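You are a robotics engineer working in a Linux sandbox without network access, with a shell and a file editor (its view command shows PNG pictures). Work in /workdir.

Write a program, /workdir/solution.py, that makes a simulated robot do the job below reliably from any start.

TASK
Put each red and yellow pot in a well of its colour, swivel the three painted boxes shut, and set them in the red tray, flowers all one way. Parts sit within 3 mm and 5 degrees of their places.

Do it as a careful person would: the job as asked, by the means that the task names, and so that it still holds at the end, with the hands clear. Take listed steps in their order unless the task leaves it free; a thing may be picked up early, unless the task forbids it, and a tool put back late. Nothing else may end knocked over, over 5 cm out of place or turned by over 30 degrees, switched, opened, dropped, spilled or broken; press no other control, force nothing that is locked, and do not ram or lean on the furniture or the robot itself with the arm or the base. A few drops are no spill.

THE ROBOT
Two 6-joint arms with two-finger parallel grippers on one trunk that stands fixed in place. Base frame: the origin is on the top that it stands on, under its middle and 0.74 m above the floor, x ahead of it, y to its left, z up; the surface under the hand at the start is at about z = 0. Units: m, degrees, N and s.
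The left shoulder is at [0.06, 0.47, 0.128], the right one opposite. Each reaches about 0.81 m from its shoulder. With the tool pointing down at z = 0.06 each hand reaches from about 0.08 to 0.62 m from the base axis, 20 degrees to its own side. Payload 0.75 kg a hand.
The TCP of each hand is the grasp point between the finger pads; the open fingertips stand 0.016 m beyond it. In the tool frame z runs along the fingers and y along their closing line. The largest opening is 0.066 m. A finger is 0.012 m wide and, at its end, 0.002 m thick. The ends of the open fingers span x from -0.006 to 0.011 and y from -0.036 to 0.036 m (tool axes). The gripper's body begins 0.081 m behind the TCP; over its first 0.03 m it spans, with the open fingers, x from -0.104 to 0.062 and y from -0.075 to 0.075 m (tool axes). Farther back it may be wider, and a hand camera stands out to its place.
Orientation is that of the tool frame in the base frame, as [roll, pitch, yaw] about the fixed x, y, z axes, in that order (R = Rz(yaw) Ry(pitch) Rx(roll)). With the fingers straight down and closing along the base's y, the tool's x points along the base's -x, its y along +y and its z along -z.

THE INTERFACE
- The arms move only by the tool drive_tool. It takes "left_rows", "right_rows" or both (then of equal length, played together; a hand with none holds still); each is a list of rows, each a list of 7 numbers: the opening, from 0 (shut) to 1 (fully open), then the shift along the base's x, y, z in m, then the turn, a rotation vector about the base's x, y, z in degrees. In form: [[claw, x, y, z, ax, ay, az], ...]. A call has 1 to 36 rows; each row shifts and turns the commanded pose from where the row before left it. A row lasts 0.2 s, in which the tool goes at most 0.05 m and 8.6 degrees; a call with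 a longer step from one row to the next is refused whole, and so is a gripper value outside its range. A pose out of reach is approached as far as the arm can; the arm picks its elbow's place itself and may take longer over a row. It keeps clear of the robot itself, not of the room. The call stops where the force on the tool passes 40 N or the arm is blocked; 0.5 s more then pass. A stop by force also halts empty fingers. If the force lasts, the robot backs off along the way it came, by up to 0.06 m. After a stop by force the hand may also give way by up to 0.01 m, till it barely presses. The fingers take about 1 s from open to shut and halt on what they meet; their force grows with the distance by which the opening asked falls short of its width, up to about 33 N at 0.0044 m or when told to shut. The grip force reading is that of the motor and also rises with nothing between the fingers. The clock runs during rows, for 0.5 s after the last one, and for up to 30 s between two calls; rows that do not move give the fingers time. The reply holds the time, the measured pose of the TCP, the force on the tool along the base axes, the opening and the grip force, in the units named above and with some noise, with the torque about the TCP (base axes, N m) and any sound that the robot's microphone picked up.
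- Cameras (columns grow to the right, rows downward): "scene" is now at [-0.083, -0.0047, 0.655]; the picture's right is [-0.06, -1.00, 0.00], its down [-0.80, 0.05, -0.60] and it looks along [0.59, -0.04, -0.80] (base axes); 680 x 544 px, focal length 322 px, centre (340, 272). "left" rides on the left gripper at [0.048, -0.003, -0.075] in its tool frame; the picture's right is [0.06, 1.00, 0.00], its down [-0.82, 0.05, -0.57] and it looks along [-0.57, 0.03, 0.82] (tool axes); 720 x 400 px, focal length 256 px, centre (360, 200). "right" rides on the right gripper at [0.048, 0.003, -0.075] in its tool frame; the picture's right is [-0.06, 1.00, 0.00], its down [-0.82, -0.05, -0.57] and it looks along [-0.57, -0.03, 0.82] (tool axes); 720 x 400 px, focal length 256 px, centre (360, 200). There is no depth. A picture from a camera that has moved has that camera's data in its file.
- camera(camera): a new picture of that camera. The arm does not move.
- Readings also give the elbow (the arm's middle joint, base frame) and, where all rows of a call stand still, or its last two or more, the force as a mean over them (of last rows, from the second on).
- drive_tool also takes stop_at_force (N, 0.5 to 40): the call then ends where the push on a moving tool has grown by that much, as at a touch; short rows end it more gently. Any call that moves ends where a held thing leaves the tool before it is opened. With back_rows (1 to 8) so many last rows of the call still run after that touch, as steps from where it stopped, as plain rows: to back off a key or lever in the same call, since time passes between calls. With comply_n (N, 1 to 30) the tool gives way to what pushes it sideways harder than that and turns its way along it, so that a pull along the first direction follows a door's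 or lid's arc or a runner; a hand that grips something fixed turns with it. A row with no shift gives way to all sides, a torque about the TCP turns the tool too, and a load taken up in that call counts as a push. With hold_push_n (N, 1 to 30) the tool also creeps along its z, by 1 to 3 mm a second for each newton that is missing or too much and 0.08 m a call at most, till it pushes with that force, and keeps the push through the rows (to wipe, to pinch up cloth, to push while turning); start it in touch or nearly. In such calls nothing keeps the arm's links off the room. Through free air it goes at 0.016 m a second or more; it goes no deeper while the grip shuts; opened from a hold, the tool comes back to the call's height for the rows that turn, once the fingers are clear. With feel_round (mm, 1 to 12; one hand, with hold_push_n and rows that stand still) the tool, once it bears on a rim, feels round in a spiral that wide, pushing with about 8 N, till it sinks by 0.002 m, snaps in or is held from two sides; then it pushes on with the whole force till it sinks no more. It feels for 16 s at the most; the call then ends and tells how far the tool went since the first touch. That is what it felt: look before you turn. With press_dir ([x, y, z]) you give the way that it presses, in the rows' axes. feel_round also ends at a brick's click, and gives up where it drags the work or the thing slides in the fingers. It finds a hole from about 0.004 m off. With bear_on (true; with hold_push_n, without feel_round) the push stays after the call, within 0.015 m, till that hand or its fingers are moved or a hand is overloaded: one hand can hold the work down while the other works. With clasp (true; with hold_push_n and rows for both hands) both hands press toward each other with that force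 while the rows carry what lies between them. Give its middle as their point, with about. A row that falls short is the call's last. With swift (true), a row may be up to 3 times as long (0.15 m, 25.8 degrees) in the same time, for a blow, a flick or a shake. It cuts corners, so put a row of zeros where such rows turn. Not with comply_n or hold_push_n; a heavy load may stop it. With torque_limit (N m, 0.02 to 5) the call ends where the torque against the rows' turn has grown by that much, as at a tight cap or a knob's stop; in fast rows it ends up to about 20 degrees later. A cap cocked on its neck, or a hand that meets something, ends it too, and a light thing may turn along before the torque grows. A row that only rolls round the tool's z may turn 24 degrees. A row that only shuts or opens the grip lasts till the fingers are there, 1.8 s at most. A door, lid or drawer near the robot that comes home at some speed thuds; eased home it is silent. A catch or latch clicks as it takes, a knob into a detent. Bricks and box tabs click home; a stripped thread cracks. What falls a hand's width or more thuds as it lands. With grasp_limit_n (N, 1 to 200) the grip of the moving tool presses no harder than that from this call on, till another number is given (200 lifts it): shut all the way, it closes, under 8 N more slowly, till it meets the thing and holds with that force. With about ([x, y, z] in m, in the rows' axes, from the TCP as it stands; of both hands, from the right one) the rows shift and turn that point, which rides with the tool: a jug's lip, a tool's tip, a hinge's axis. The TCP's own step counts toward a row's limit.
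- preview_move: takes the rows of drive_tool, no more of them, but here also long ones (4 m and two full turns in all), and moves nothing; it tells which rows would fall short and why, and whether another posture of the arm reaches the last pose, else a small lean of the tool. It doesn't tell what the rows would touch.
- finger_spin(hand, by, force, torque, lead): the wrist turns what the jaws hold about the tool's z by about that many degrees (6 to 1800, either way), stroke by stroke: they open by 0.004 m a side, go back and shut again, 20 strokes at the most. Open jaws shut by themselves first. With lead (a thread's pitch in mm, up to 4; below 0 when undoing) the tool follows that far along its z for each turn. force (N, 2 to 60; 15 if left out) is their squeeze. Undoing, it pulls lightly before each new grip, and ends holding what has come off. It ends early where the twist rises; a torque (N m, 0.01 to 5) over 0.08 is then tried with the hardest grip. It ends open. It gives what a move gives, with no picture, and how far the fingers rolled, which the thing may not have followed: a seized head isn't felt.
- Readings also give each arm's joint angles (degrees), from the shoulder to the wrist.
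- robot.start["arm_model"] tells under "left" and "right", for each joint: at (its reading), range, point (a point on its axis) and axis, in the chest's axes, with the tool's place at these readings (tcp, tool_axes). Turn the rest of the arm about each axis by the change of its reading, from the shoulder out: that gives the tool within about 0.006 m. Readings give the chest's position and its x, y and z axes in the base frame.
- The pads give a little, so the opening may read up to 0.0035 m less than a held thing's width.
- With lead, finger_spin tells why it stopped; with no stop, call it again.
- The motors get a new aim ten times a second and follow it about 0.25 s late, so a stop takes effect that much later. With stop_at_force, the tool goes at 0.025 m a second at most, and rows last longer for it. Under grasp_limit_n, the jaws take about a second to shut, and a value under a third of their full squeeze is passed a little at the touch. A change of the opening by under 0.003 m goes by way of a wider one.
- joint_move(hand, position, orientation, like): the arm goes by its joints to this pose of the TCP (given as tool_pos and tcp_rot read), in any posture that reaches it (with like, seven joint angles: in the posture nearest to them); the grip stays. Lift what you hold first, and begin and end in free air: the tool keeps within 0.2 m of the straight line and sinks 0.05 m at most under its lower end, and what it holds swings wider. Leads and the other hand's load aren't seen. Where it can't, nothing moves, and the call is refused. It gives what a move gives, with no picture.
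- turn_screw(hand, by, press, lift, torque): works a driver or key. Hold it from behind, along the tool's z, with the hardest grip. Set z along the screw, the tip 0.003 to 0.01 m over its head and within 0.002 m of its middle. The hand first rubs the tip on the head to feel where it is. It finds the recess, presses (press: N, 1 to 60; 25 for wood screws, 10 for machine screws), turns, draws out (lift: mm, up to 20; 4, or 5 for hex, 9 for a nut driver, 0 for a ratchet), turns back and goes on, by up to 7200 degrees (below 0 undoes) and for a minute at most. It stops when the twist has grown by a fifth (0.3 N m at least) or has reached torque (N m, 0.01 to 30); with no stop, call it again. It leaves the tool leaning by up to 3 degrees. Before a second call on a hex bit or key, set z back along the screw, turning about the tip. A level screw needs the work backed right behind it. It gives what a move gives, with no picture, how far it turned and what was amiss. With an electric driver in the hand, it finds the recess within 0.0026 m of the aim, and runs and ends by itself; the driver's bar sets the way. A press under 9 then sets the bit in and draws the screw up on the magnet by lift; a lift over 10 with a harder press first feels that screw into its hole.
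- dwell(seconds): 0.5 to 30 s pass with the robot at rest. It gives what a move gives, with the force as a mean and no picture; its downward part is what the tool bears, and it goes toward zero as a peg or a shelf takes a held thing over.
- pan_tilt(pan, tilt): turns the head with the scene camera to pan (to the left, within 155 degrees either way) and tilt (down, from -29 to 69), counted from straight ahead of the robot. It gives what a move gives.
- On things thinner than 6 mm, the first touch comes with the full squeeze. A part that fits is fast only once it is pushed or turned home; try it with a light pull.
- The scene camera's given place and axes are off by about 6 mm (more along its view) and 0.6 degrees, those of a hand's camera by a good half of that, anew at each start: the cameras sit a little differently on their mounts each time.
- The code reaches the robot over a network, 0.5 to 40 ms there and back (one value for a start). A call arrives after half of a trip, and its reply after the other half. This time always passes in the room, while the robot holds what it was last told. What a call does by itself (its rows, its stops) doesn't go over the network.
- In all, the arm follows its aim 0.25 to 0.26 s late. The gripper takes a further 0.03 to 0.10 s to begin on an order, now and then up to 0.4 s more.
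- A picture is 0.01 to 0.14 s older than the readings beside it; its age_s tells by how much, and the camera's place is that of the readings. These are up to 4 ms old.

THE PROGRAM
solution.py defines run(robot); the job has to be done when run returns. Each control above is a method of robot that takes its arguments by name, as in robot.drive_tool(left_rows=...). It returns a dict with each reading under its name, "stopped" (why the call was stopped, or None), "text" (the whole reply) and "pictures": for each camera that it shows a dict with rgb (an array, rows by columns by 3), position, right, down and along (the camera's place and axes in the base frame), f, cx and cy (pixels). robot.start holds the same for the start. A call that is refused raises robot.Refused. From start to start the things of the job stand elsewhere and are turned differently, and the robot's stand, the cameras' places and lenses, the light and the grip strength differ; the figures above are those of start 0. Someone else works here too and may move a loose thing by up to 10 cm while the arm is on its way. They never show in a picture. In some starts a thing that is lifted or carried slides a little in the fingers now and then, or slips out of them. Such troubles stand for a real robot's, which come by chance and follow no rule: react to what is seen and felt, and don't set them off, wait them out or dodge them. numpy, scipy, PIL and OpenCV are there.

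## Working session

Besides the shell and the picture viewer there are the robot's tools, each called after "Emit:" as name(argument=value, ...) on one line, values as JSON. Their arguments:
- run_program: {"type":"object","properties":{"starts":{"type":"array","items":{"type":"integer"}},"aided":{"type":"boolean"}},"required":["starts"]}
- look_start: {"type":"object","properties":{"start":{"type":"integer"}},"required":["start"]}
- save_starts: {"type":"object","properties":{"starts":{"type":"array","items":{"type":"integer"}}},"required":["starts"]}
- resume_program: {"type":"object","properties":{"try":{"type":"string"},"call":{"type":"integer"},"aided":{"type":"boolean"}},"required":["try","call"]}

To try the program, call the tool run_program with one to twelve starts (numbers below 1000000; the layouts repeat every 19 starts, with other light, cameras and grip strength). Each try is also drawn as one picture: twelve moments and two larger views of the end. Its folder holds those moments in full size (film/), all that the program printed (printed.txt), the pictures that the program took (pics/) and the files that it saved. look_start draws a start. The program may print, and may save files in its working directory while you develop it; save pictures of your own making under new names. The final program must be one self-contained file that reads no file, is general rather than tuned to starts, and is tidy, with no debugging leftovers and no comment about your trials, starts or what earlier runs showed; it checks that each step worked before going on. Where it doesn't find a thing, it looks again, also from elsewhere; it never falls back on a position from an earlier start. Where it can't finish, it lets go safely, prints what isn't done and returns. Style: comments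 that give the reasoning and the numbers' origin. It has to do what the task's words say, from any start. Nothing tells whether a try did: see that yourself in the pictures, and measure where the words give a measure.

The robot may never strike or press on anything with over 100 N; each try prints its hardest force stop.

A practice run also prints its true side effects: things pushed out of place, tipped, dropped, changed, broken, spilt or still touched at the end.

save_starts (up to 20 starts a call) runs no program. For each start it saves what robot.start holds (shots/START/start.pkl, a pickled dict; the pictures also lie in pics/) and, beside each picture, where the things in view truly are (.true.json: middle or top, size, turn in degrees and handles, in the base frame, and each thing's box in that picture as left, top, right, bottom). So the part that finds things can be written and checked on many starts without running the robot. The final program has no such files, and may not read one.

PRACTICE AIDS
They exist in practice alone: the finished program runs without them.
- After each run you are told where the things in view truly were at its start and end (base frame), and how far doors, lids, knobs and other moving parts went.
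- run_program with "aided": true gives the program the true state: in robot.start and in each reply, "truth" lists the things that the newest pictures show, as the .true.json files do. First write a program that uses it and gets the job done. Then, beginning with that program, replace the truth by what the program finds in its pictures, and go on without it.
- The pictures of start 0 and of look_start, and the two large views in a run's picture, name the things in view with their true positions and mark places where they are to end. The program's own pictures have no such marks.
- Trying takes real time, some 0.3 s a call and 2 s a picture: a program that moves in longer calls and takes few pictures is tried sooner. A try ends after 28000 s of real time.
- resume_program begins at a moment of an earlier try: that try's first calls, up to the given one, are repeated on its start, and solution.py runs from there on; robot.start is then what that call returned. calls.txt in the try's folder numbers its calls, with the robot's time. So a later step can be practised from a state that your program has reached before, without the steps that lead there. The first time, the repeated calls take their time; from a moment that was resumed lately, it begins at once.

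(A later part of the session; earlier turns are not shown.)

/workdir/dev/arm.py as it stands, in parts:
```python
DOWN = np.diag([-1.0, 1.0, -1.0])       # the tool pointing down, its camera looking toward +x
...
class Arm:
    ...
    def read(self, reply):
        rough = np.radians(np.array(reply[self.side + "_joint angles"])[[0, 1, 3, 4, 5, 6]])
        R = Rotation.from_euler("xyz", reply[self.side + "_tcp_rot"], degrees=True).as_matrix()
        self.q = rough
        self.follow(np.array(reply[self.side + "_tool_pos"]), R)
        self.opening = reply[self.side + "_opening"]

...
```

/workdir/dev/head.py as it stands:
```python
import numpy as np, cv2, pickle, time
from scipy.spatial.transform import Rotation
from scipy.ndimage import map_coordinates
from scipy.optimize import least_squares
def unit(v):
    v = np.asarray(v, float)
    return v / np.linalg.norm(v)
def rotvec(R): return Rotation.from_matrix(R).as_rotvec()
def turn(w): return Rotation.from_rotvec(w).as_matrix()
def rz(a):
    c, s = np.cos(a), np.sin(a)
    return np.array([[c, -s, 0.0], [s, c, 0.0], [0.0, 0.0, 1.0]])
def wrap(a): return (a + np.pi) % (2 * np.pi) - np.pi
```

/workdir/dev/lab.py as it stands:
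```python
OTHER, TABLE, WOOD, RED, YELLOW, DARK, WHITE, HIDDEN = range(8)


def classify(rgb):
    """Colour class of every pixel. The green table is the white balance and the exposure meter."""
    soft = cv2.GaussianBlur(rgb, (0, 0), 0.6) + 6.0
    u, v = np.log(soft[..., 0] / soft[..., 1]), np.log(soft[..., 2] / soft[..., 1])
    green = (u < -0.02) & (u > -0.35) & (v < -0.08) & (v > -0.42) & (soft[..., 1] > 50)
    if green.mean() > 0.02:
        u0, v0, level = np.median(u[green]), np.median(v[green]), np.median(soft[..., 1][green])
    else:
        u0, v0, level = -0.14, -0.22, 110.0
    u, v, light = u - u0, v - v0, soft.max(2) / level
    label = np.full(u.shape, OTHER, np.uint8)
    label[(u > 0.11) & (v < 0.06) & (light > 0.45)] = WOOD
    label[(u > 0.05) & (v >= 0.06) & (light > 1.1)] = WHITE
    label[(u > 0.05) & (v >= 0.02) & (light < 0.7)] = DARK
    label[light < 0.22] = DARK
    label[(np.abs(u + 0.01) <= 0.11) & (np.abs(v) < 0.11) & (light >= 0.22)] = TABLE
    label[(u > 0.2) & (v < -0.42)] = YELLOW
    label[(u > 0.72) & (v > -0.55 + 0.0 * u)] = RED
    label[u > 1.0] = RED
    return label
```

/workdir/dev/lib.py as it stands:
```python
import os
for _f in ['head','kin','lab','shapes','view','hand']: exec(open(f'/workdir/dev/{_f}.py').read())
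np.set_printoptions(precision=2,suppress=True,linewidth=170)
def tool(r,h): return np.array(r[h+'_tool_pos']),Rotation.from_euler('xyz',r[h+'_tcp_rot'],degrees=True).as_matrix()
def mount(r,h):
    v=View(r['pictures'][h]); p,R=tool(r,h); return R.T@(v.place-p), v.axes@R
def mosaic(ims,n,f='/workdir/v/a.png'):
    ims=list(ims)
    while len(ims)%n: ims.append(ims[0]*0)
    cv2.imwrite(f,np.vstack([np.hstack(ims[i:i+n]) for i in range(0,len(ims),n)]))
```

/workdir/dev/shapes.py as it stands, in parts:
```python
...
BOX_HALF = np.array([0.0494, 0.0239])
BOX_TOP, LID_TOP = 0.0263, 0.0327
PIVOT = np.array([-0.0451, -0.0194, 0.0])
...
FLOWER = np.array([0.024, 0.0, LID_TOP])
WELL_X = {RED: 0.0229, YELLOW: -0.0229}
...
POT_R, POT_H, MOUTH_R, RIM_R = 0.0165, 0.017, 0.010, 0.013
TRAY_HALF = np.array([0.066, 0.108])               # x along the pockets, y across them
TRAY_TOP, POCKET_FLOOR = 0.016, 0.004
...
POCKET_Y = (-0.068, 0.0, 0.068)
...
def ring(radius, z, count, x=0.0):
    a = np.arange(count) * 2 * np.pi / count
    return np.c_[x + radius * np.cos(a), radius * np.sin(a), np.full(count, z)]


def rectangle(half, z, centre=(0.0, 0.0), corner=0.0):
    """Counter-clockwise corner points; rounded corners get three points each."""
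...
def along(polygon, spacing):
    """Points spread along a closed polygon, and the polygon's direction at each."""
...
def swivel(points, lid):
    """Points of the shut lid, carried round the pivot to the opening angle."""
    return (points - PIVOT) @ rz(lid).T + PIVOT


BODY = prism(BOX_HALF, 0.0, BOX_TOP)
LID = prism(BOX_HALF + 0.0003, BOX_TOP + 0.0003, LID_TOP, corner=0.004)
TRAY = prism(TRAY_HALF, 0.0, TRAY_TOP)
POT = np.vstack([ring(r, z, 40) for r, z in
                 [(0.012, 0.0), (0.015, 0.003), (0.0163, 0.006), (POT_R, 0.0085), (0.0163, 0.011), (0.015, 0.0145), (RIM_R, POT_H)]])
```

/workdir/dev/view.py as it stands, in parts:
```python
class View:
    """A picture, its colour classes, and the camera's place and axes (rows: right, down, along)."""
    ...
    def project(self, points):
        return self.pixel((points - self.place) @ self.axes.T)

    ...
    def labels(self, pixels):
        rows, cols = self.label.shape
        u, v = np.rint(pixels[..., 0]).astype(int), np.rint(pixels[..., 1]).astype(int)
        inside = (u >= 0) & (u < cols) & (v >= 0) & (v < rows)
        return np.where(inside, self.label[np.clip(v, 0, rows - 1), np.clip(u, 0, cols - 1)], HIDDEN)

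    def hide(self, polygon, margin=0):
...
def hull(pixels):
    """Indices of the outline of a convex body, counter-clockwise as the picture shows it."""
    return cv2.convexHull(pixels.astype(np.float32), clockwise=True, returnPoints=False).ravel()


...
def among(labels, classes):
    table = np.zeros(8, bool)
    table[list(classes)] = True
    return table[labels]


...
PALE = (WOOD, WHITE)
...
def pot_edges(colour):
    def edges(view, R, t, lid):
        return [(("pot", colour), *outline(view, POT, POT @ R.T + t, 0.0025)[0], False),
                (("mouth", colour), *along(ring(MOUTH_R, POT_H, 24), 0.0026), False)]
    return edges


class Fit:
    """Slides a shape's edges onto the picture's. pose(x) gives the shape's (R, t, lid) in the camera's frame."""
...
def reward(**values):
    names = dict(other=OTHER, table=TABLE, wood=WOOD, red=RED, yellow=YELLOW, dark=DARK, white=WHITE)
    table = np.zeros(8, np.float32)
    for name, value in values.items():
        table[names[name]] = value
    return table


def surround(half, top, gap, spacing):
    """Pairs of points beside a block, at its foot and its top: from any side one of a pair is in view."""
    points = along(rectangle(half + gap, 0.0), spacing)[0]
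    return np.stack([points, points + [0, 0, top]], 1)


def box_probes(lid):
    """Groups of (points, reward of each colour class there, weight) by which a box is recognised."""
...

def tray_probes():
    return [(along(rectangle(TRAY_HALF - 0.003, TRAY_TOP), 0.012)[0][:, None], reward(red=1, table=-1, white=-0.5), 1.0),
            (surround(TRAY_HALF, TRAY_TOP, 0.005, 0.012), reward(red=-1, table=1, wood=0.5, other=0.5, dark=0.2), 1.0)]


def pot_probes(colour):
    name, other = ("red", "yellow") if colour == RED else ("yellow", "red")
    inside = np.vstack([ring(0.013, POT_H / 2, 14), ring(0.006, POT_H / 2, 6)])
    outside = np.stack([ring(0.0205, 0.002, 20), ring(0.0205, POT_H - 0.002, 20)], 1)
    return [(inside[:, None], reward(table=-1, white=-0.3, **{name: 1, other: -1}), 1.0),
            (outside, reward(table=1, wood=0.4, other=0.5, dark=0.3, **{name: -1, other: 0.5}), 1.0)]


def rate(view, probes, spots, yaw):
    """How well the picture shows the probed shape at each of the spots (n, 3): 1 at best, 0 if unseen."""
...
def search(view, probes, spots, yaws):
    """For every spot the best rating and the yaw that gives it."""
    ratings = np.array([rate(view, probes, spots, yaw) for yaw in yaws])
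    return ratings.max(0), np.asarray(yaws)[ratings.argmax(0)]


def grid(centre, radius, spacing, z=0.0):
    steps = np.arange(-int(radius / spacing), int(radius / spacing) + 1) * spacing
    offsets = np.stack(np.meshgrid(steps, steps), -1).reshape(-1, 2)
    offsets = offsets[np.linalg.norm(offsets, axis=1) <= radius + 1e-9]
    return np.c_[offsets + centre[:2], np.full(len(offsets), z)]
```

View /workdir/v/a.png

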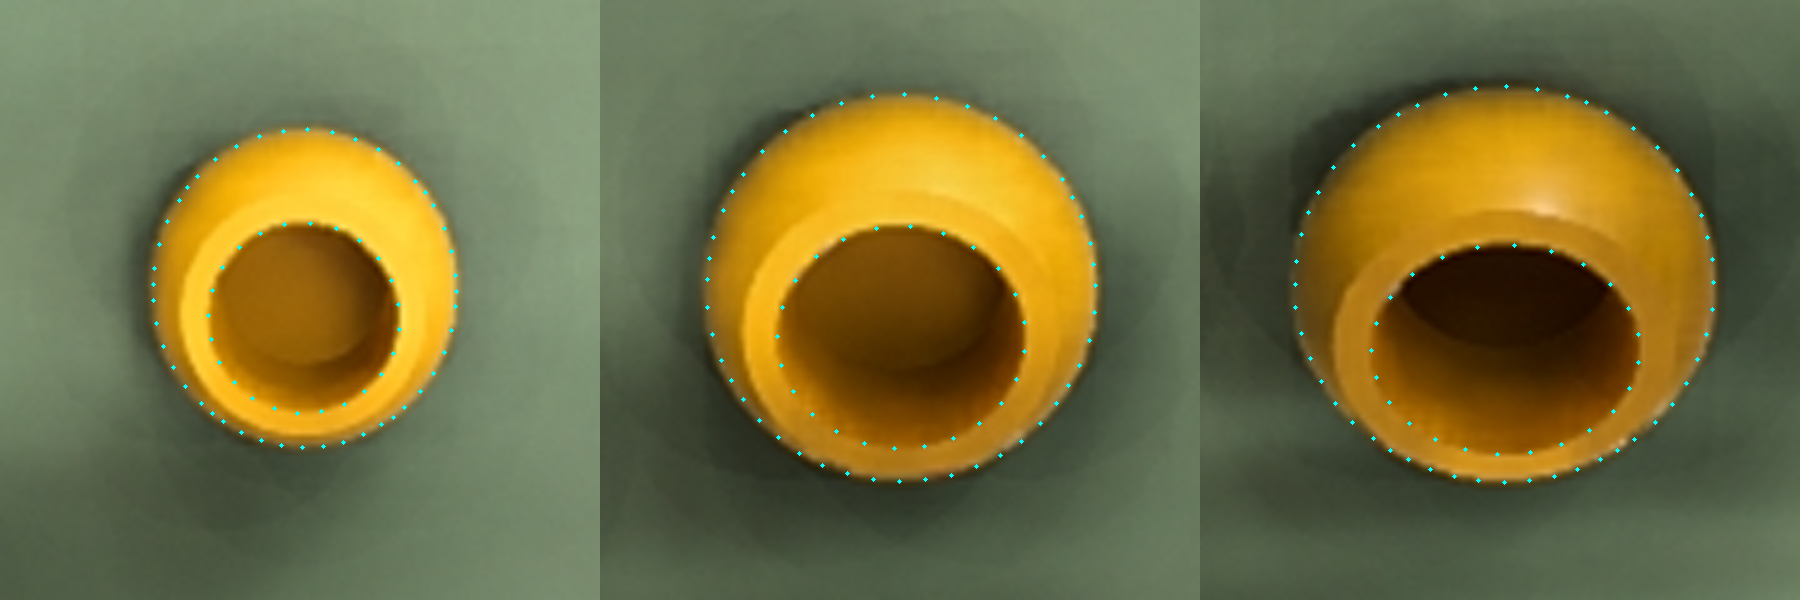

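```bash
cd /workdir/dev
cat > things.py <<'EOF'
class Thing:
    """A part of the job: the middle of its foot, its turn about the vertical and, for a box, its lid's angle."""
    round = False

    def __init__(self, at, yaw=0.0, lid=0.0):
        self.at, self.yaw, self.lid = np.array(at, float), yaw, lid

    def world(self, points):
        return points @ rz(self.yaw).T + self.at

    def local(self, points):
        return (points - self.at) @ rz(self.yaw)

    def moved(self, at, yaw=None, lid=None):
        other = copy.copy(self)
        Thing.__init__(other, at, self.yaw if yaw is None else yaw, self.lid if lid is None else lid)
        return other

    def hide_in(self, view, margin):
        for solid in self.solids():
            pixels = view.project(self.world(solid))
            view.hide(pixels[hull(pixels)], margin)


class Box(Thing):
    name, edges = "box", staticmethod(box_edges)

    def __init__(self, at, yaw=0.0, lid=0.0):
        super().__init__(at, yaw, lid)
        self.filled = {RED: False, YELLOW: False}

    def probes(self):
        return box_probes(self.lid)

    def solids(self):
        return [BODY, swivel(LID, self.lid)]

    def blocks(self):
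        """What the hands must keep clear of: (middle, yaw, half sizes, rounding, top)."""
        return [(self.at, self.yaw, BOX_HALF, 0.0, self.at[2] + BOX_TOP),
                (self.world(swivel(np.zeros(3), self.lid)), self.yaw + self.lid, BOX_HALF, 0.0, self.at[2] + LID_TOP)]

    def well(self, colour, z):
        return self.world(np.array([WELL_X[colour], 0.0, z]))


class Tray(Thing):
    name, edges = "tray", staticmethod(tray_edges)

    def probes(self):
        return tray_probes()

    def solids(self):
        return [TRAY]

    def blocks(self):
        return [(self.at, self.yaw, TRAY_HALF, 0.0, TRAY_TOP)]

    def pocket(self, index, z=POCKET_FLOOR):
        return self.world(np.array([0.0, POCKET_Y[index], z]))


class Pot(Thing):
    round = True

    def __init__(self, at, colour):
        super().__init__(at)
        self.colour, self.edges, self.name = colour, pot_edges(colour), COLOUR_NAME[colour] + " pot"

    def probes(self):
        return pot_probes(self.colour)

    def solids(self):
        return [POT]

    def blocks(self):
        return [(self.at, 0.0, np.zeros(2), POT_R, self.at[2] + POT_H)]
EOF
cat > survey.py <<'EOF'
# The table is mapped in cells of 4 mm, as far as the arms reach and the leaflets stand.
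CELL = 0.004
MAP_X, MAP_Y = np.arange(-0.06, 0.92, CELL), np.arange(-0.72, 0.72, CELL)
CELLS = np.stack(np.meshgrid(MAP_X, MAP_Y, [0.0], indexing="ij"), -1)[:, :, 0]
LEVEL = 0.02                    # height of one layer of the obstacle map
LEAFLET_LEAN = 0.5              # the leaflets recede by 0.6 m per metre of height; a little less is assumed


def cell_of(points):
    return (np.clip(np.rint((points[..., 0] - MAP_X[0]) / CELL), 0, len(MAP_X) - 1).astype(int),
            np.clip(np.rint((points[..., 1] - MAP_Y[0]) / CELL), 0, len(MAP_Y) - 1).astype(int))


def distance_to(mask):
    return cv2.distanceTransform((~mask).astype(np.uint8), cv2.DIST_L2, 5) * CELL


def find_backdrop(view):
    """Cells behind the foot of a leaflet or the wall: there the table is covered over at least
    0.12 by 0.26 m, which is more than any part of the job covers."""
    covered = (view.labels(view.project(CELLS)) != TABLE) & (CELLS[..., 0] > 0.3)
    size = (int(0.26 / CELL) | 1, int(0.12 / CELL) | 1)
    core = cv2.blur(covered.astype(np.float32), size) > 0.985
    return covered & (cv2.dilate(core.astype(np.uint8), np.ones(size[::-1], np.uint8)) > 0)


def peaks(ratings, spots, apart, count):
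    """Indices of the best-rated spots that lie apart from each other."""
    chosen, ratings = [], ratings.copy()
    while len(chosen) < count and len(ratings) and ratings.max() > 0:
        chosen.append(ratings.argmax())
        ratings[np.linalg.norm(spots - spots[chosen[-1]], axis=1) < apart] = 0
    return chosen


def spots_showing(view, allowed, classes, z, radius, share, step):
    """Allowed cells round which, at this height, at least the given share has these colours."""
    shown = among(view.labels(view.project(CELLS + [0, 0, z])), classes).astype(np.float32)
    good = allowed & (cv2.blur(shown, (int(2 * radius / CELL) | 1,) * 2) >= share)
    return CELLS[::step, ::step][good[::step, ::step]]


def polish(view, thing, radius, turn_range):
    """The best-rated place and turn near those of the thing, and that rating."""
    spots = grid(thing.at, radius, radius / 4, thing.at[2])
    ratings, yaws = search(view, thing.probes(), spots, thing.yaw + np.linspace(-1, 1, 7 if turn_range else 1) * turn_range)
    best = ratings > ratings.max() - 0.02
    return thing.moved(spots[best].mean(0), yaws[best].mean()), ratings.max()


def settle(view, thing):
    """The thing with its edges fitted to the scene picture, and the share of them that fit."""
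    def pose(x):
        return view.axes @ rz(x[2]), view.axes @ (np.r_[x[:2], thing.at[2]] - view.place), x[3]

    fit = Fit(view, thing.edges, pose, np.r_[thing.at[:2], thing.yaw, thing.lid], [0.004, 0.004, 0.08, 0.1], (3, 2, 1.5))
    return thing.moved(np.r_[fit.x[:2], thing.at[2]], wrap(fit.x[2]), fit.x[3]), fit.share


def find_boxes(view, allowed):
    """Up to three boxes. A lid is always on top and in view, so it is found first, and then the body round its pivot."""
    spots = spots_showing(view, allowed, PALE, LID_TOP, 0.016, 0.55, 1)
    ratings, yaws = search(view, lid_probes(), spots, np.radians(np.arange(0, 360, 10)))
    found = []
    for k in peaks(ratings, spots, 0.03, 9):
        options = []
        for flip in (0.0, np.pi):
            lid = Thing(spots[k], yaws[k] + flip)
            lid.probes = lid_probes
            lid = polish(view, lid, 0.004, 0.09)[0]
            for angle, probes in BOX_PROBES.items():
                at = lid.world(PIVOT) - rz(lid.yaw - angle) @ PIVOT
                options.append((rate(view, probes, at[None], lid.yaw - angle)[0], Box(at, lid.yaw - angle, angle)))
        box, rating = polish(view, max(options, key=lambda option: option[0])[1], 0.004, 0.06)
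        if rating > 0.45:
            found.append((rating, box))
    boxes = []
    for rating, box in sorted(found, key=lambda pair: -pair[0]):
        if len(boxes) < 3 and all(gap_to(other.blocks(), np.array([b[0] for b in box.blocks()])).min() > 0.012 for other in boxes):
            box, box.share = settle(view, box)
            box.rating = rating
            boxes.append(box)
    return boxes


def find_tray(view, allowed):
    spots = spots_showing(view, allowed, (RED,), TRAY_TOP, 0.08, 0.12, 2)
    if not len(spots):
        return None
    ratings, yaws = search(view, tray_probes(), spots, np.radians(np.arange(-90, 90, 5)))
    tray, rating = polish(view, Tray(spots[ratings.argmax()], yaws[ratings.argmax()]), 0.008, 0.06)
    tray, tray.share = settle(view, tray)
    tray.rating = rating
    return tray if rating > 0.45 else None


def find_pots(view, allowed, colour):
    """Everything that looks like a pot of this colour, the likeliest first."""
    spots = spots_showing(view, allowed, (colour,), POT_H / 2, 0.012, 0.2, 1)
    pots = []
    for k in peaks(rate(view, pot_probes(colour), spots, 0.0), spots, 0.026, 8):
        pot, rating = polish(view, Pot(spots[k], colour), 0.004, 0.0)
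        pot, pot.share = settle(view, pot)
        pot.rating = rating
        if rating > 0.3:
            pots.append(pot)
    return sorted(pots, key=lambda pot: -pot.rating)


def gap_to(blocks, points):
    """Distance of each point from the nearest block; below zero inside one."""
    gap = np.full(points.shape[:-1], 1.0)
    for middle, yaw, half, rounding, top in blocks:
        beyond = np.abs((points[..., :2] - middle[:2]) @ rz(yaw)[:2, :2]) - half
        flat = np.hypot(*np.moveaxis(np.maximum(beyond, 0), -1, 0)) + np.minimum(beyond.max(-1), 0) - rounding
        gap = np.minimum(gap, np.maximum(flat, points[..., 2] - top))
    return gap
EOF
python3 - <<'EOF'
s=open('/workdir/dev/view.py').read()
s=s.replace('''def tray_probes():''','''def lid_probes():
    inside = np.vstack([along(rectangle(BOX_HALF - 0.004, LID_TOP), 0.014)[0], ring(0.011, LID_TOP, 6, -0.022)])
    return [(inside[:, None], reward(wood=1, white=0.6, table=-1, red=-0.5, yellow=-0.3), 1.0),
            (surround(BOX_HALF, LID_TOP, 0.005, 0.018), reward(wood=-1, white=-0.3, table=1, red=0.6, yellow=0.3, dark=0.2), 0.6),
            ((ring(0.0065, 0.0, 6) + FLOWER)[:, None], reward(red=1, wood=0.2, white=0.1, table=-1), 0.25)]


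BOX_PROBES = {angle: box_probes(angle) for angle in np.radians(np.arange(0, 136, 6.5))}


def tray_probes():''')
open('/workdir/dev/view.py','w').write(s)
s=open('/workdir/dev/lab.py').read()
s=s.replace("= range(8)\n","= range(8)\nCOLOUR_NAME = {RED: \"red\", YELLOW: \"yellow\"}\n")
open('/workdir/dev/lab.py','w').write(s)
s=open('/workdir/dev/head.py').read()
s=s.replace("pickle, time","pickle, time, copy")
open('/workdir/dev/head.py','w').write(s)
s=open('/workdir/dev/lib.py').read()
s=s.replace("'hand']","'hand','things','survey']")
open('/workdir/dev/lib.py','w').write(s)
EOF
cat > t_sur.py <<'EOF'
exec(open('lib.py').read())
import json,sys
def drawthings(v,things,Z=2):
    im=cv2.resize(v.rgb.astype('u1')[...,::-1],None,fx=Z,fy=Z,interpolation=cv2.INTER_CUBIC).copy()
    for t in things:
        for s in t.solids():
            p=v.project(t.world(s)); cv2.polylines(im,[np.rint((p[hull(p)]+.5)*Z-.5).astype('i4')],True,(255,255,0),1)
        if isinstance(t,Box): cv2.circle(im,tuple(np.rint((v.project(t.world(swivel(FLOWER,t.lid)))+.5)*Z).astype(int)),3,(255,0,0),-1)
    return im
if __name__=='__main__':
  ims=[]
  for s in range(19):
    S=pickle.load(open(f'../shots/{s}/start.pkl','rb')); T=json.load(open(f'../shots/{s}/pics/000_scene.true.json'))
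    T=T if isinstance(T,list) else T.get('things',T)
    t0=time.time(); v=View(S['pictures']['scene']); bd=find_backdrop(v); al=distance_to(bd)>0.012
    B=find_boxes(v,al)
    for b in B: b.hide_in(v,1)
    tr=find_tray(v,al)
    if tr: tr.hide_in(v,1)
    P=find_pots(v,al,RED)+find_pots(v,al,YELLOW); t1=time.time()-t0
    def near(t):
        c=[x for x in T if t.name in x['name'] and 'lid' not in x['name']]
        if not c: return 'none'
        x=min(c,key=lambda x:np.linalg.norm(np.array(x['centre'][:2])-t.at[:2])); d=np.linalg.norm(np.array(x['centre'][:2])-t.at[:2])*1000
        if d>30: return 'FALSE(%.2f,%.2f)'%tuple(t.at[:2])
        return '%.0f'%d+('' if t.round else '/%.0fd'%np.degrees(wrap(t.yaw-np.radians(x['yaw']+(90 if t.name=='tray' else 0)))))+('/l%.0f'%np.degrees(t.lid) if t.name=='box' else '')
    print(s,'%.1fs'%t1,' '.join('%s:%s[%.2f %.2f]'%(t.name[0],near(t),t.rating,t.share) for t in B+[tr]*(tr is not None)+P))
    im=drawthings(v,B+[tr]*(tr is not None)+P,1); u=np.rint(v.project(CELLS[bd])).astype(int); u=u[(u[:,0]>=0)&(u[:,0]<680)&(u[:,1]>=0)]; im[u[:,1],u[:,0],1]=0
    ims.append(im[180:440,130:580])
  mosaic(ims,4)
EOF
python3 t_sur.py
```

```text
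0 1.7s b:9/-0d/l131[0.93 0.74] b:FALSE(0.44,0.36)[0.87 0.61] b:FALSE(0.45,-0.22)[0.80 0.34] t:10/0d[0.98 0.83] r:11[1.00 0.97] r:9[0.98 0.88] r:12[0.96 0.89] r:FALSE(0.31,-0.59)[0.72 0.47] r:FALSE(0.51,0.27)[0.45 0.19] r:FALSE(0.30,-0.56)[0.38 0.18] r:FALSE(0.42,-0.32)[0.38 0.36] r:FALSE(0.32,-0.61)[0.35 0.00] y:11[1.00 0.97] y:12[1.00 1.00] y:10[1.00 0.88] y:FALSE(0.30,-0.42)[0.80 0.55] y:FALSE(0.29,-0.55)[0.44 0.20] y:FALSE(0.43,-0.29)[0.37 0.00] y:FALSE(0.48,0.30)[0.36 0.00] y:FALSE(0.32,-0.44)[0.33 0.12]
1 1.6s b:15/0d/l129[0.95 0.64] b:17/0d/l131[0.90 0.69] b:FALSE(0.41,-0.37)[0.81 0.19] t:14/-0d[0.88 0.71] r:14[1.00 0.81] r:14[0.94 0.86] r:14[0.94 0.85] r:FALSE(0.26,-0.52)[0.66 0.47] r:FALSE(0.37,-0.24)[0.45 0.22] r:FALSE(0.50,-0.32)[0.43 0.21] r:FALSE(0.25,-0.51)[0.42 0.32] r:FALSE(0.28,-0.50)[0.35 0.09] y:14[1.00 0.96] y:13[1.00 0.99] y:14[1.00 0.93] y:FALSE(0.26,-0.34)[0.80 0.40] y:FALSE(0.25,-0.49)[0.50 0.22] y:FALSE(0.40,-0.25)[0.45 0.41] y:FALSE(0.26,-0.36)[0.36 0.22]
2 1.2s b:4/-2d/l131[0.95 0.70] b:FALSE(0.07,-0.28)[0.94 0.51] b:11/0d/l129[0.88 0.61] t:5/-0d[0.99 0.68] r:6[1.00 0.85] r:5[1.00 0.97] r:11[1.00 0.92] r:FALSE(0.25,-0.59)[0.67 0.58] r:FALSE(0.17,-0.27)[0.60 0.39] r:FALSE(0.24,-0.58)[0.51 0.32] y:5[1.00 0.93] y:2[1.00 0.89] y:10[1.00 1.00] y:FALSE(0.24,-0.42)[0.83 0.50] y:FALSE(0.13,-0.28)[0.58 0.39] y:FALSE(0.23,-0.57)[0.39 0.23]
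3 1.3s b:4/1d/l128[0.95 0.70] b:1/2d/l127[0.92 0.67] b:6/3d/l13[0.80 0.73] t:4/0d[0.91 0.59] r:4[1.00 0.74] r:8[1.00 0.76] r:6[0.98 0.70] r:FALSE(0.33,0.21)[0.35 0.00] y:1[1.00 1.00] y:4[0.98 0.86] y:4[0.96 0.85] y:FALSE(0.30,-0.37)[0.66 0.34]
4 1.9s b:FALSE(0.39,0.41)[0.89 0.47] b:8/0d/l0[0.84 0.81] b:FALSE(0.31,-0.02)[0.82 0.38] t:12/-1d[0.80 0.72] r:10[1.00 0.96] r:14[0.97 0.91] r:13[0.93 0.81] r:FALSE(0.32,-0.56)[0.66 0.54] r:FALSE(0.35,-0.15)[0.45 0.26] r:FALSE(0.45,-0.17)[0.45 0.46] r:FALSE(0.30,-0.55)[0.43 0.35] r:FALSE(0.46,0.33)[0.39 0.38] y:9[1.00 1.00] y:6[1.00 0.99] y:FALSE(0.31,-0.38)[0.85 0.55] y:FALSE(0.42,-0.17)[0.52 0.23] y:FALSE(0.30,-0.54)[0.42 0.18] y:FALSE(0.44,0.37)[0.36 0.16]
5 1.3s b:5/-9d/l9[0.84 0.62] b:FALSE(0.42,0.02)[0.84 0.60] b:FALSE(0.42,-0.08)[0.84 0.68] t:7/0d[0.86 0.79] r:11[1.00 0.97] r:13[1.00 0.93] r:14[0.98 0.88] r:FALSE(0.32,-0.63)[0.72 0.55] r:FALSE(0.26,0.30)[0.52 0.51] r:FALSE(0.15,0.32)[0.47 0.24] r:FALSE(0.31,-0.61)[0.47 0.24] r:FALSE(0.45,0.14)[0.42 0.20] y:11[0.99 0.98] y:9[0.98 0.97] y:19[0.94 0.91] y:FALSE(0.31,-0.44)[0.79 0.55] y:FALSE(0.31,-0.52)[0.55 0.21] y:FALSE(0.21,0.30)[0.55 0.49] y:FALSE(0.30,-0.60)[0.51 0.22] y:FALSE(0.45,0.09)[0.50 0.31]
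6 1.2s b:4/-1d/l129[0.92 0.69] b:2/-1d/l130[0.92 0.74] b:2/-6d/l2[0.87 0.53] t:1/-1d[0.82 0.81] r:2[1.00 0.97] r:2[1.00 1.00] r:1[0.97 0.83] r:FALSE(0.25,-0.61)[0.65 0.38] r:FALSE(0.26,-0.62)[0.48 0.12] r:FALSE(0.39,0.30)[0.48 0.16] r:FALSE(0.24,-0.58)[0.41 0.22] y:3[0.99 0.97] y:5[0.96 0.91] y:4[0.95 0.91] y:FALSE(0.24,-0.43)[0.86 0.53] y:FALSE(0.24,-0.58)[0.46 0.21] y:FALSE(0.35,-0.52)[0.43 0.00] y:FALSE(0.26,-0.45)[0.31 0.14]
7 2.1s b:7/-0d/l132[0.90 0.75] b:6/4d/l20[0.89 0.71] b:FALSE(0.44,-0.39)[0.81 0.00] t:5/0d[0.89 0.83] r:2[1.00 0.90] r:3[1.00 0.93] r:4[0.98 0.96] r:FALSE(0.31,-0.55)[0.67 0.64] r:FALSE(0.29,-0.53)[0.52 0.36] r:FALSE(0.38,-0.09)[0.48 0.44] r:FALSE(0.47,0.21)[0.46 0.30] r:FALSE(0.42,-0.20)[0.43 0.42] y:3[1.00 1.00] y:4[0.97 0.92] y:4[0.90 0.81] y:FALSE(0.30,-0.38)[0.80 0.65] y:FALSE(0.41,-0.17)[0.49 0.27] y:FALSE(0.38,-0.17)[0.40 0.27]
8 1.6s b:FALSE(0.27,0.49)[0.87 0.38] b:13/-1d/l1[0.85 0.53] b:FALSE(0.29,0.30)[0.81 0.40] t:4/-1d[0.87 0.76] r:7[1.00 0.86] r:5[1.00 0.86] r:5[0.79 0.62] r:FALSE(0.30,-0.50)[0.68 0.54] r:FALSE(0.30,-0.10)[0.55 0.50] r:FALSE(0.29,-0.49)[0.51 0.24] r:FALSE(0.22,-0.03)[0.44 0.12] r:FALSE(0.38,0.44)[0.42 0.19] y:6[1.00 0.99] y:6[1.00 1.00] y:5[1.00 0.92] y:FALSE(0.29,-0.33)[0.79 0.50] y:FALSE(0.27,-0.08)[0.58 0.42] y:FALSE(0.29,-0.41)[0.53 0.19] y:FALSE(0.28,-0.48)[0.50 0.19] y:FALSE(0.34,0.46)[0.38 0.13]
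9 1.6s b:FALSE(0.24,0.36)[0.82 0.47] b:FALSE(0.44,-0.30)[0.81 0.00] b:FALSE(0.21,0.18)[0.80 0.74] t:1/-1d[0.81 0.78] r:5[1.00 0.99] r:5[0.98 0.79] r:4[0.89 0.88] r:FALSE(0.30,-0.46)[0.66 0.50] r:FALSE(0.12,0.24)[0.63 0.40] r:FALSE(0.29,-0.45)[0.42 0.31] r:FALSE(0.36,0.38)[0.40 0.19] r:FALSE(0.47,-0.15)[0.35 0.18] y:3[1.00 0.93] y:2[0.93 0.94] y:FALSE(0.30,-0.29)[0.77 0.27] y:FALSE(0.16,0.22)[0.65 0.56] y:FALSE(0.29,-0.43)[0.48 0.15] y:FALSE(0.50,-0.07)[0.45 0.20]
10 1.2s b:5/-0d/l130[0.93 0.78] b:16/1d/l-3[0.90 0.47] b:FALSE(0.33,0.17)[0.89 0.59] t:3/1d[0.99 0.93] r:5[1.00 0.92] r:6[1.00 0.85] r:6[0.99 0.91] r:FALSE(0.26,-0.60)[0.69 0.60] r:FALSE(0.57,-0.37)[0.49 0.12] r:FALSE(0.36,0.28)[0.48 0.27] r:FALSE(0.25,-0.58)[0.43 0.27] r:FALSE(0.58,-0.35)[0.41 0.22] y:3[1.00 0.91] y:4[1.00 1.00] y:5[1.00 1.00] y:FALSE(0.25,-0.42)[0.84 0.49] y:FALSE(0.35,0.24)[0.51 0.23] y:FALSE(0.24,-0.57)[0.44 0.11] y:FALSE(0.34,0.22)[0.34 0.45] y:FALSE(0.26,-0.45)[0.31 0.19]
11 1.3s b:12/-0d/l130[0.93 0.62] b:FALSE(0.41,-0.35)[0.79 0.25] b:FALSE(0.44,0.32)[0.77 0.42] t:14/180d[0.92 0.59] r:9[1.00 0.76] r:7[1.00 1.00] r:16[0.94 0.84] r:FALSE(0.29,-0.59)[0.69 0.50] r:FALSE(0.31,-0.61)[0.41 0.08] r:FALSE(0.42,-0.25)[0.40 0.31] r:FALSE(0.27,-0.57)[0.31 0.08] y:9[1.00 0.84] y:9[1.00 0.90] y:11[1.00 0.93] y:FALSE(0.29,-0.42)[0.81 0.53] y:FALSE(0.28,-0.50)[0.51 0.22] y:FALSE(0.28,-0.57)[0.51 0.27] y:FALSE(0.42,-0.29)[0.34 0.21]
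12 1.6s b:FALSE(0.44,0.20)[0.86 0.45] b:FALSE(0.07,0.18)[0.84 0.63] b:9/-17d/l12[0.80 0.38] t:2/0d[0.88 0.82] r:5[1.00 0.94] r:3[1.00 0.90] r:2[1.00 0.96] r:FALSE(0.31,-0.56)[0.69 0.53] r:FALSE(0.17,0.19)[0.67 0.43] r:FALSE(0.29,-0.54)[0.46 0.26] r:FALSE(0.29,-0.56)[0.32 0.12] r:FALSE(0.31,-0.55)[0.31 0.21] y:6[1.00 0.91] y:4[0.99 0.93] y:4[0.97 0.93] y:FALSE(0.30,-0.39)[0.82 0.55] y:FALSE(0.14,0.20)[0.53 0.41] y:FALSE(0.29,-0.53)[0.39 0.12] y:FALSE(0.15,0.18)[0.35 0.00]
13 1.4s b:16/2d/l4[0.90 0.53] b:FALSE(0.12,0.32)[0.88 0.55] b:18/-1d/l131[0.87 0.63] t:12/-0d[0.93 0.85] r:13[1.00 0.85] r:11[1.00 0.87] r:13[1.00 0.88] r:FALSE(0.29,-0.58)[0.73 0.60] r:FALSE(0.18,0.24)[0.58 0.43] r:FALSE(0.48,0.30)[0.45 0.00] r:FALSE(0.31,-0.60)[0.31 0.00] y:11[1.00 1.00] y:14[1.00 0.93] y:16[0.88 0.96] y:FALSE(0.29,-0.41)[0.74 0.49] y:FALSE(0.16,0.27)[0.59 0.44] y:FALSE(0.28,-0.56)[0.56 0.45] y:FALSE(0.31,-0.42)[0.43 0.14]
14 1.6s b:1/0d/l130[0.94 0.74] b:17/0d/l3[0.91 0.56] b:3/1d/l130[0.89 0.72] t:2/-0d[0.90 0.75] r:2[1.00 1.00] r:3[0.94 0.90] r:FALSE(0.31,-0.56)[0.69 0.53] r:FALSE(0.30,-0.55)[0.49 0.27] r:2[0.48 0.26] r:FALSE(0.44,0.46)[0.44 0.15] y:1[1.00 0.84] y:2[1.00 0.93] y:3[1.00 0.96] y:FALSE(0.30,-0.38)[0.83 0.55] y:FALSE(0.29,-0.53)[0.46 0.19] y:FALSE(0.32,-0.39)[0.31 0.18]
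15 1.8s b:6/-1d/l130[0.92 0.83] b:7/0d/l131[0.90 0.77] b:8/1d/l6[0.87 0.55] t:6/-180d[0.81 0.73] r:2[1.00 1.00] r:2[0.99 0.97] r:6[0.96 0.94] r:FALSE(0.26,-0.51)[0.67 0.59] r:FALSE(0.35,-0.30)[0.53 0.34] r:FALSE(0.25,-0.49)[0.51 0.23] y:5[1.00 1.00] y:3[1.00 1.00] y:5[1.00 0.87] y:FALSE(0.25,-0.33)[0.85 0.54] y:FALSE(0.32,-0.70)[0.37 0.27]
16 1.3s b:FALSE(0.19,0.35)[0.91 0.41] b:13/178d/l1[0.80 0.73] b:19/-179d/l-2[0.78 0.72] t:14/-1d[0.88 0.75] r:16[1.00 0.82] r:17[1.00 0.75] r:14[0.97 0.94] r:FALSE(0.30,-0.57)[0.77 0.51] r:FALSE(0.28,0.31)[0.50 0.49] r:FALSE(0.31,-0.59)[0.45 0.09] r:FALSE(0.43,-0.25)[0.44 0.19] r:FALSE(0.29,-0.55)[0.37 0.14] y:15[1.00 0.93] y:15[1.00 0.93] y:14[0.90 0.91] y:FALSE(0.30,-0.41)[0.82 0.49] y:FALSE(0.28,-0.55)[0.51 0.08] y:FALSE(0.26,0.31)[0.40 0.00]
17 1.5s b:FALSE(0.26,0.37)[0.85 0.46] b:27/167d/l10[0.83 0.50] b:FALSE(0.27,-0.13)[0.82 0.66] t:17/-1d[0.82 0.72] r:15[1.00 0.93] r:15[0.91 0.85] r:15[0.78 0.94] r:FALSE(0.29,-0.51)[0.67 0.30] r:FALSE(0.25,-0.02)[0.58 0.40] y:13[1.00 0.92] y:14[0.97 0.91] y:13[0.92 0.83] y:FALSE(0.29,-0.34)[0.79 0.50] y:FALSE(0.25,-0.06)[0.58 0.31] y:FALSE(0.28,-0.49)[0.56 0.20] y:FALSE(0.28,-0.42)[0.56 0.23] y:FALSE(0.43,0.40)[0.42 0.26]
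18 1.6s b:FALSE(0.12,0.29)[0.90 0.44] b:FALSE(0.33,0.24)[0.86 0.61] b:5/3d/l-2[0.86 0.76] t:2/-179d[0.96 0.92] r:5[1.00 0.83] r:7[0.99 0.82] r:4[0.97 0.91] r:FALSE(0.27,-0.61)[0.67 0.54] r:FALSE(0.26,-0.59)[0.50 0.27] r:FALSE(0.35,-0.13)[0.48 0.49] r:FALSE(0.32,0.36)[0.45 0.19] r:FALSE(0.40,-0.27)[0.45 0.18] y:4[1.00 1.00] y:4[1.00 1.00] y:5[1.00 1.00] y:FALSE(0.25,-0.43)[0.82 0.51] y:FALSE(0.25,-0.51)[0.55 0.18] y:FALSE(0.32,0.31)[0.50 0.22] y:FALSE(0.24,-0.57)[0.50 0.15] y:FALSE(0.36,-0.18)[0.48 0.39]
```

```bash
cd /workdir/dev; python3 - <<'EOF'
s=open('survey.py').read()
a=s.index('def find_boxes'); b=s.index('def find_tray')
s=s[:a]+'''def find_boxes(view, allowed):
    """Up to three boxes. A lid is always on top and in view, so it is found first, and then the body round its pivot."""
    def merit(rating, lid):
        # A lid alone passes for a shut box, so an open one is credited with its larger area.
        return (rating - 0.55) * (1 + min(lid, 1.2) / 1.2)

    spots = spots_showing(view, allowed, PALE + (RED,), LID_TOP, 0.016, 0.7, 1)
    spots = spots[among(view.labels(view.project(spots + [0, 0, LID_TOP])), PALE)]
    ratings, yaws = search(view, LID_PROBES, spots, np.radians(np.arange(0, 360, 10)))
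    found = []
    for k in peaks(ratings, spots, 0.03, 10):
        options = []
        for flip in (0.0, np.pi):
            lid = polish(view, Thing(spots[k], yaws[k] + flip), 0.004, 0.09, LID_PROBES)[0]
            for angle, probes in BOX_PROBES.items():
                at = lid.world(PIVOT) - rz(lid.yaw - angle) @ PIVOT
                options.append((merit(rate(view, probes, at[None], lid.yaw - angle)[0], angle), Box(at, lid.yaw - angle, angle)))
        box, rating = polish(view, max(options, key=lambda option: option[0])[1], 0.004, 0.06)
        if rating > 0.6:
            box, box.share = settle(view, box)
            box.rating = rating
            if box.share > 0.4:
                found.append((merit(rating, box.lid) * box.share, box))
    boxes = []
    for _, box in sorted(found, key=lambda pair: -pair[0]):
        middles = np.array([block[0] for block in box.blocks()])
        if len(boxes) < 3 and all(gap_to(other.blocks(), middles).min() > 0.012 for other in boxes):
            boxes.append(box)
    return boxes


'''+s[b:]
s=s.replace("def polish(view, thing, radius, turn_range):","def polish(view, thing, radius, turn_range, probes=None):").replace("search(view, thing.probes(), spots, thing.yaw","search(view, probes or thing.probes(), spots, thing.yaw")
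open('survey.py','w').write(s)
s=open('view.py').read()
s=s.replace("BOX_PROBES = {","LID_PROBES = lid_probes()\nBOX_PROBES = {")
open('view.py','w').write(s)
s=open('t_sur.py').read()
s=s.replace("for t in B+[tr]*(tr is not None)+P))\n","for t in B))\n")
open('t_sur.py','w').write(s)
EOF
python3 t_sur.py
```

```text
0 1.5s b:9/-0d/l131[0.93 0.74] b:8/-0d/l128[0.83 0.67]
1 2.1s b:15/0d/l129[0.95 0.64] b:17/0d/l131[0.90 0.69] b:FALSE(0.46,-0.29)[0.76 0.42]
2 1.6s b:4/-2d/l131[0.95 0.70] b:11/0d/l129[0.88 0.61] b:10/1d/l127[0.88 0.58]
3 1.8s b:4/1d/l128[0.95 0.70] b:1/2d/l127[0.92 0.67] b:6/3d/l13[0.80 0.73]
4 2.4s b:10/-0d/l132[0.73 0.78] b:FALSE(0.39,0.41)[0.89 0.47] b:8/-12d/l12[0.80 0.42]
5 1.7s b:12/1d/l129[0.80 0.68] b:FALSE(0.42,0.02)[0.84 0.60] b:FALSE(0.16,0.30)[0.83 0.59]
6 1.7s b:2/-1d/l130[0.92 0.74] b:4/-1d/l129[0.92 0.69] b:4/-0d/l132[0.88 0.70]
7 2.4s b:7/-0d/l132[0.90 0.75] b:6/4d/l20[0.89 0.71] b:2/2d/l128[0.77 0.59]
8 2.0s b:4/-0d/l130[0.80 0.69] b:13/-1d/l1[0.85 0.53]
9 1.9s b:FALSE(0.21,0.18)[0.80 0.74] b:FALSE(0.24,0.36)[0.82 0.47] b:FALSE(0.47,-0.13)[0.78 0.49]
10 1.8s b:5/-0d/l130[0.93 0.78] b:5/1d/l129[0.86 0.73] b:16/1d/l-3[0.90 0.47]
11 1.8s b:12/-0d/l130[0.93 0.62] b:FALSE(0.44,0.32)[0.77 0.42]
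12 1.9s b:3/2d/l130[0.79 0.69] b:FALSE(0.07,0.18)[0.84 0.63] b:6/-178d/l-2[0.77 0.68]
13 1.8s b:9/1d/l129[0.91 0.71] b:18/-1d/l131[0.87 0.63] b:10/1d/l127[0.87 0.59]
14 2.4s b:1/0d/l130[0.94 0.74] b:3/1d/l130[0.89 0.72] b:4/1d/l130[0.83 0.67]
15 2.1s b:6/-1d/l130[0.92 0.83] b:7/0d/l131[0.90 0.77] b:6/-0d/l131[0.84 0.63]
16 1.7s b:13/178d/l1[0.80 0.73] b:FALSE(0.19,0.35)[0.91 0.41] b:10/-10d/l2[0.68 0.41]
17 2.0s b:20/11d/l119[0.73 0.49] b:FALSE(0.25,-0.13)[0.79 0.44] b:19/-179d/l-0[0.70 0.64]
18 1.9s b:3/1d/l128[0.84 0.61] b:5/3d/l-2[0.86 0.76] b:FALSE(0.12,0.29)[0.90 0.44]
```

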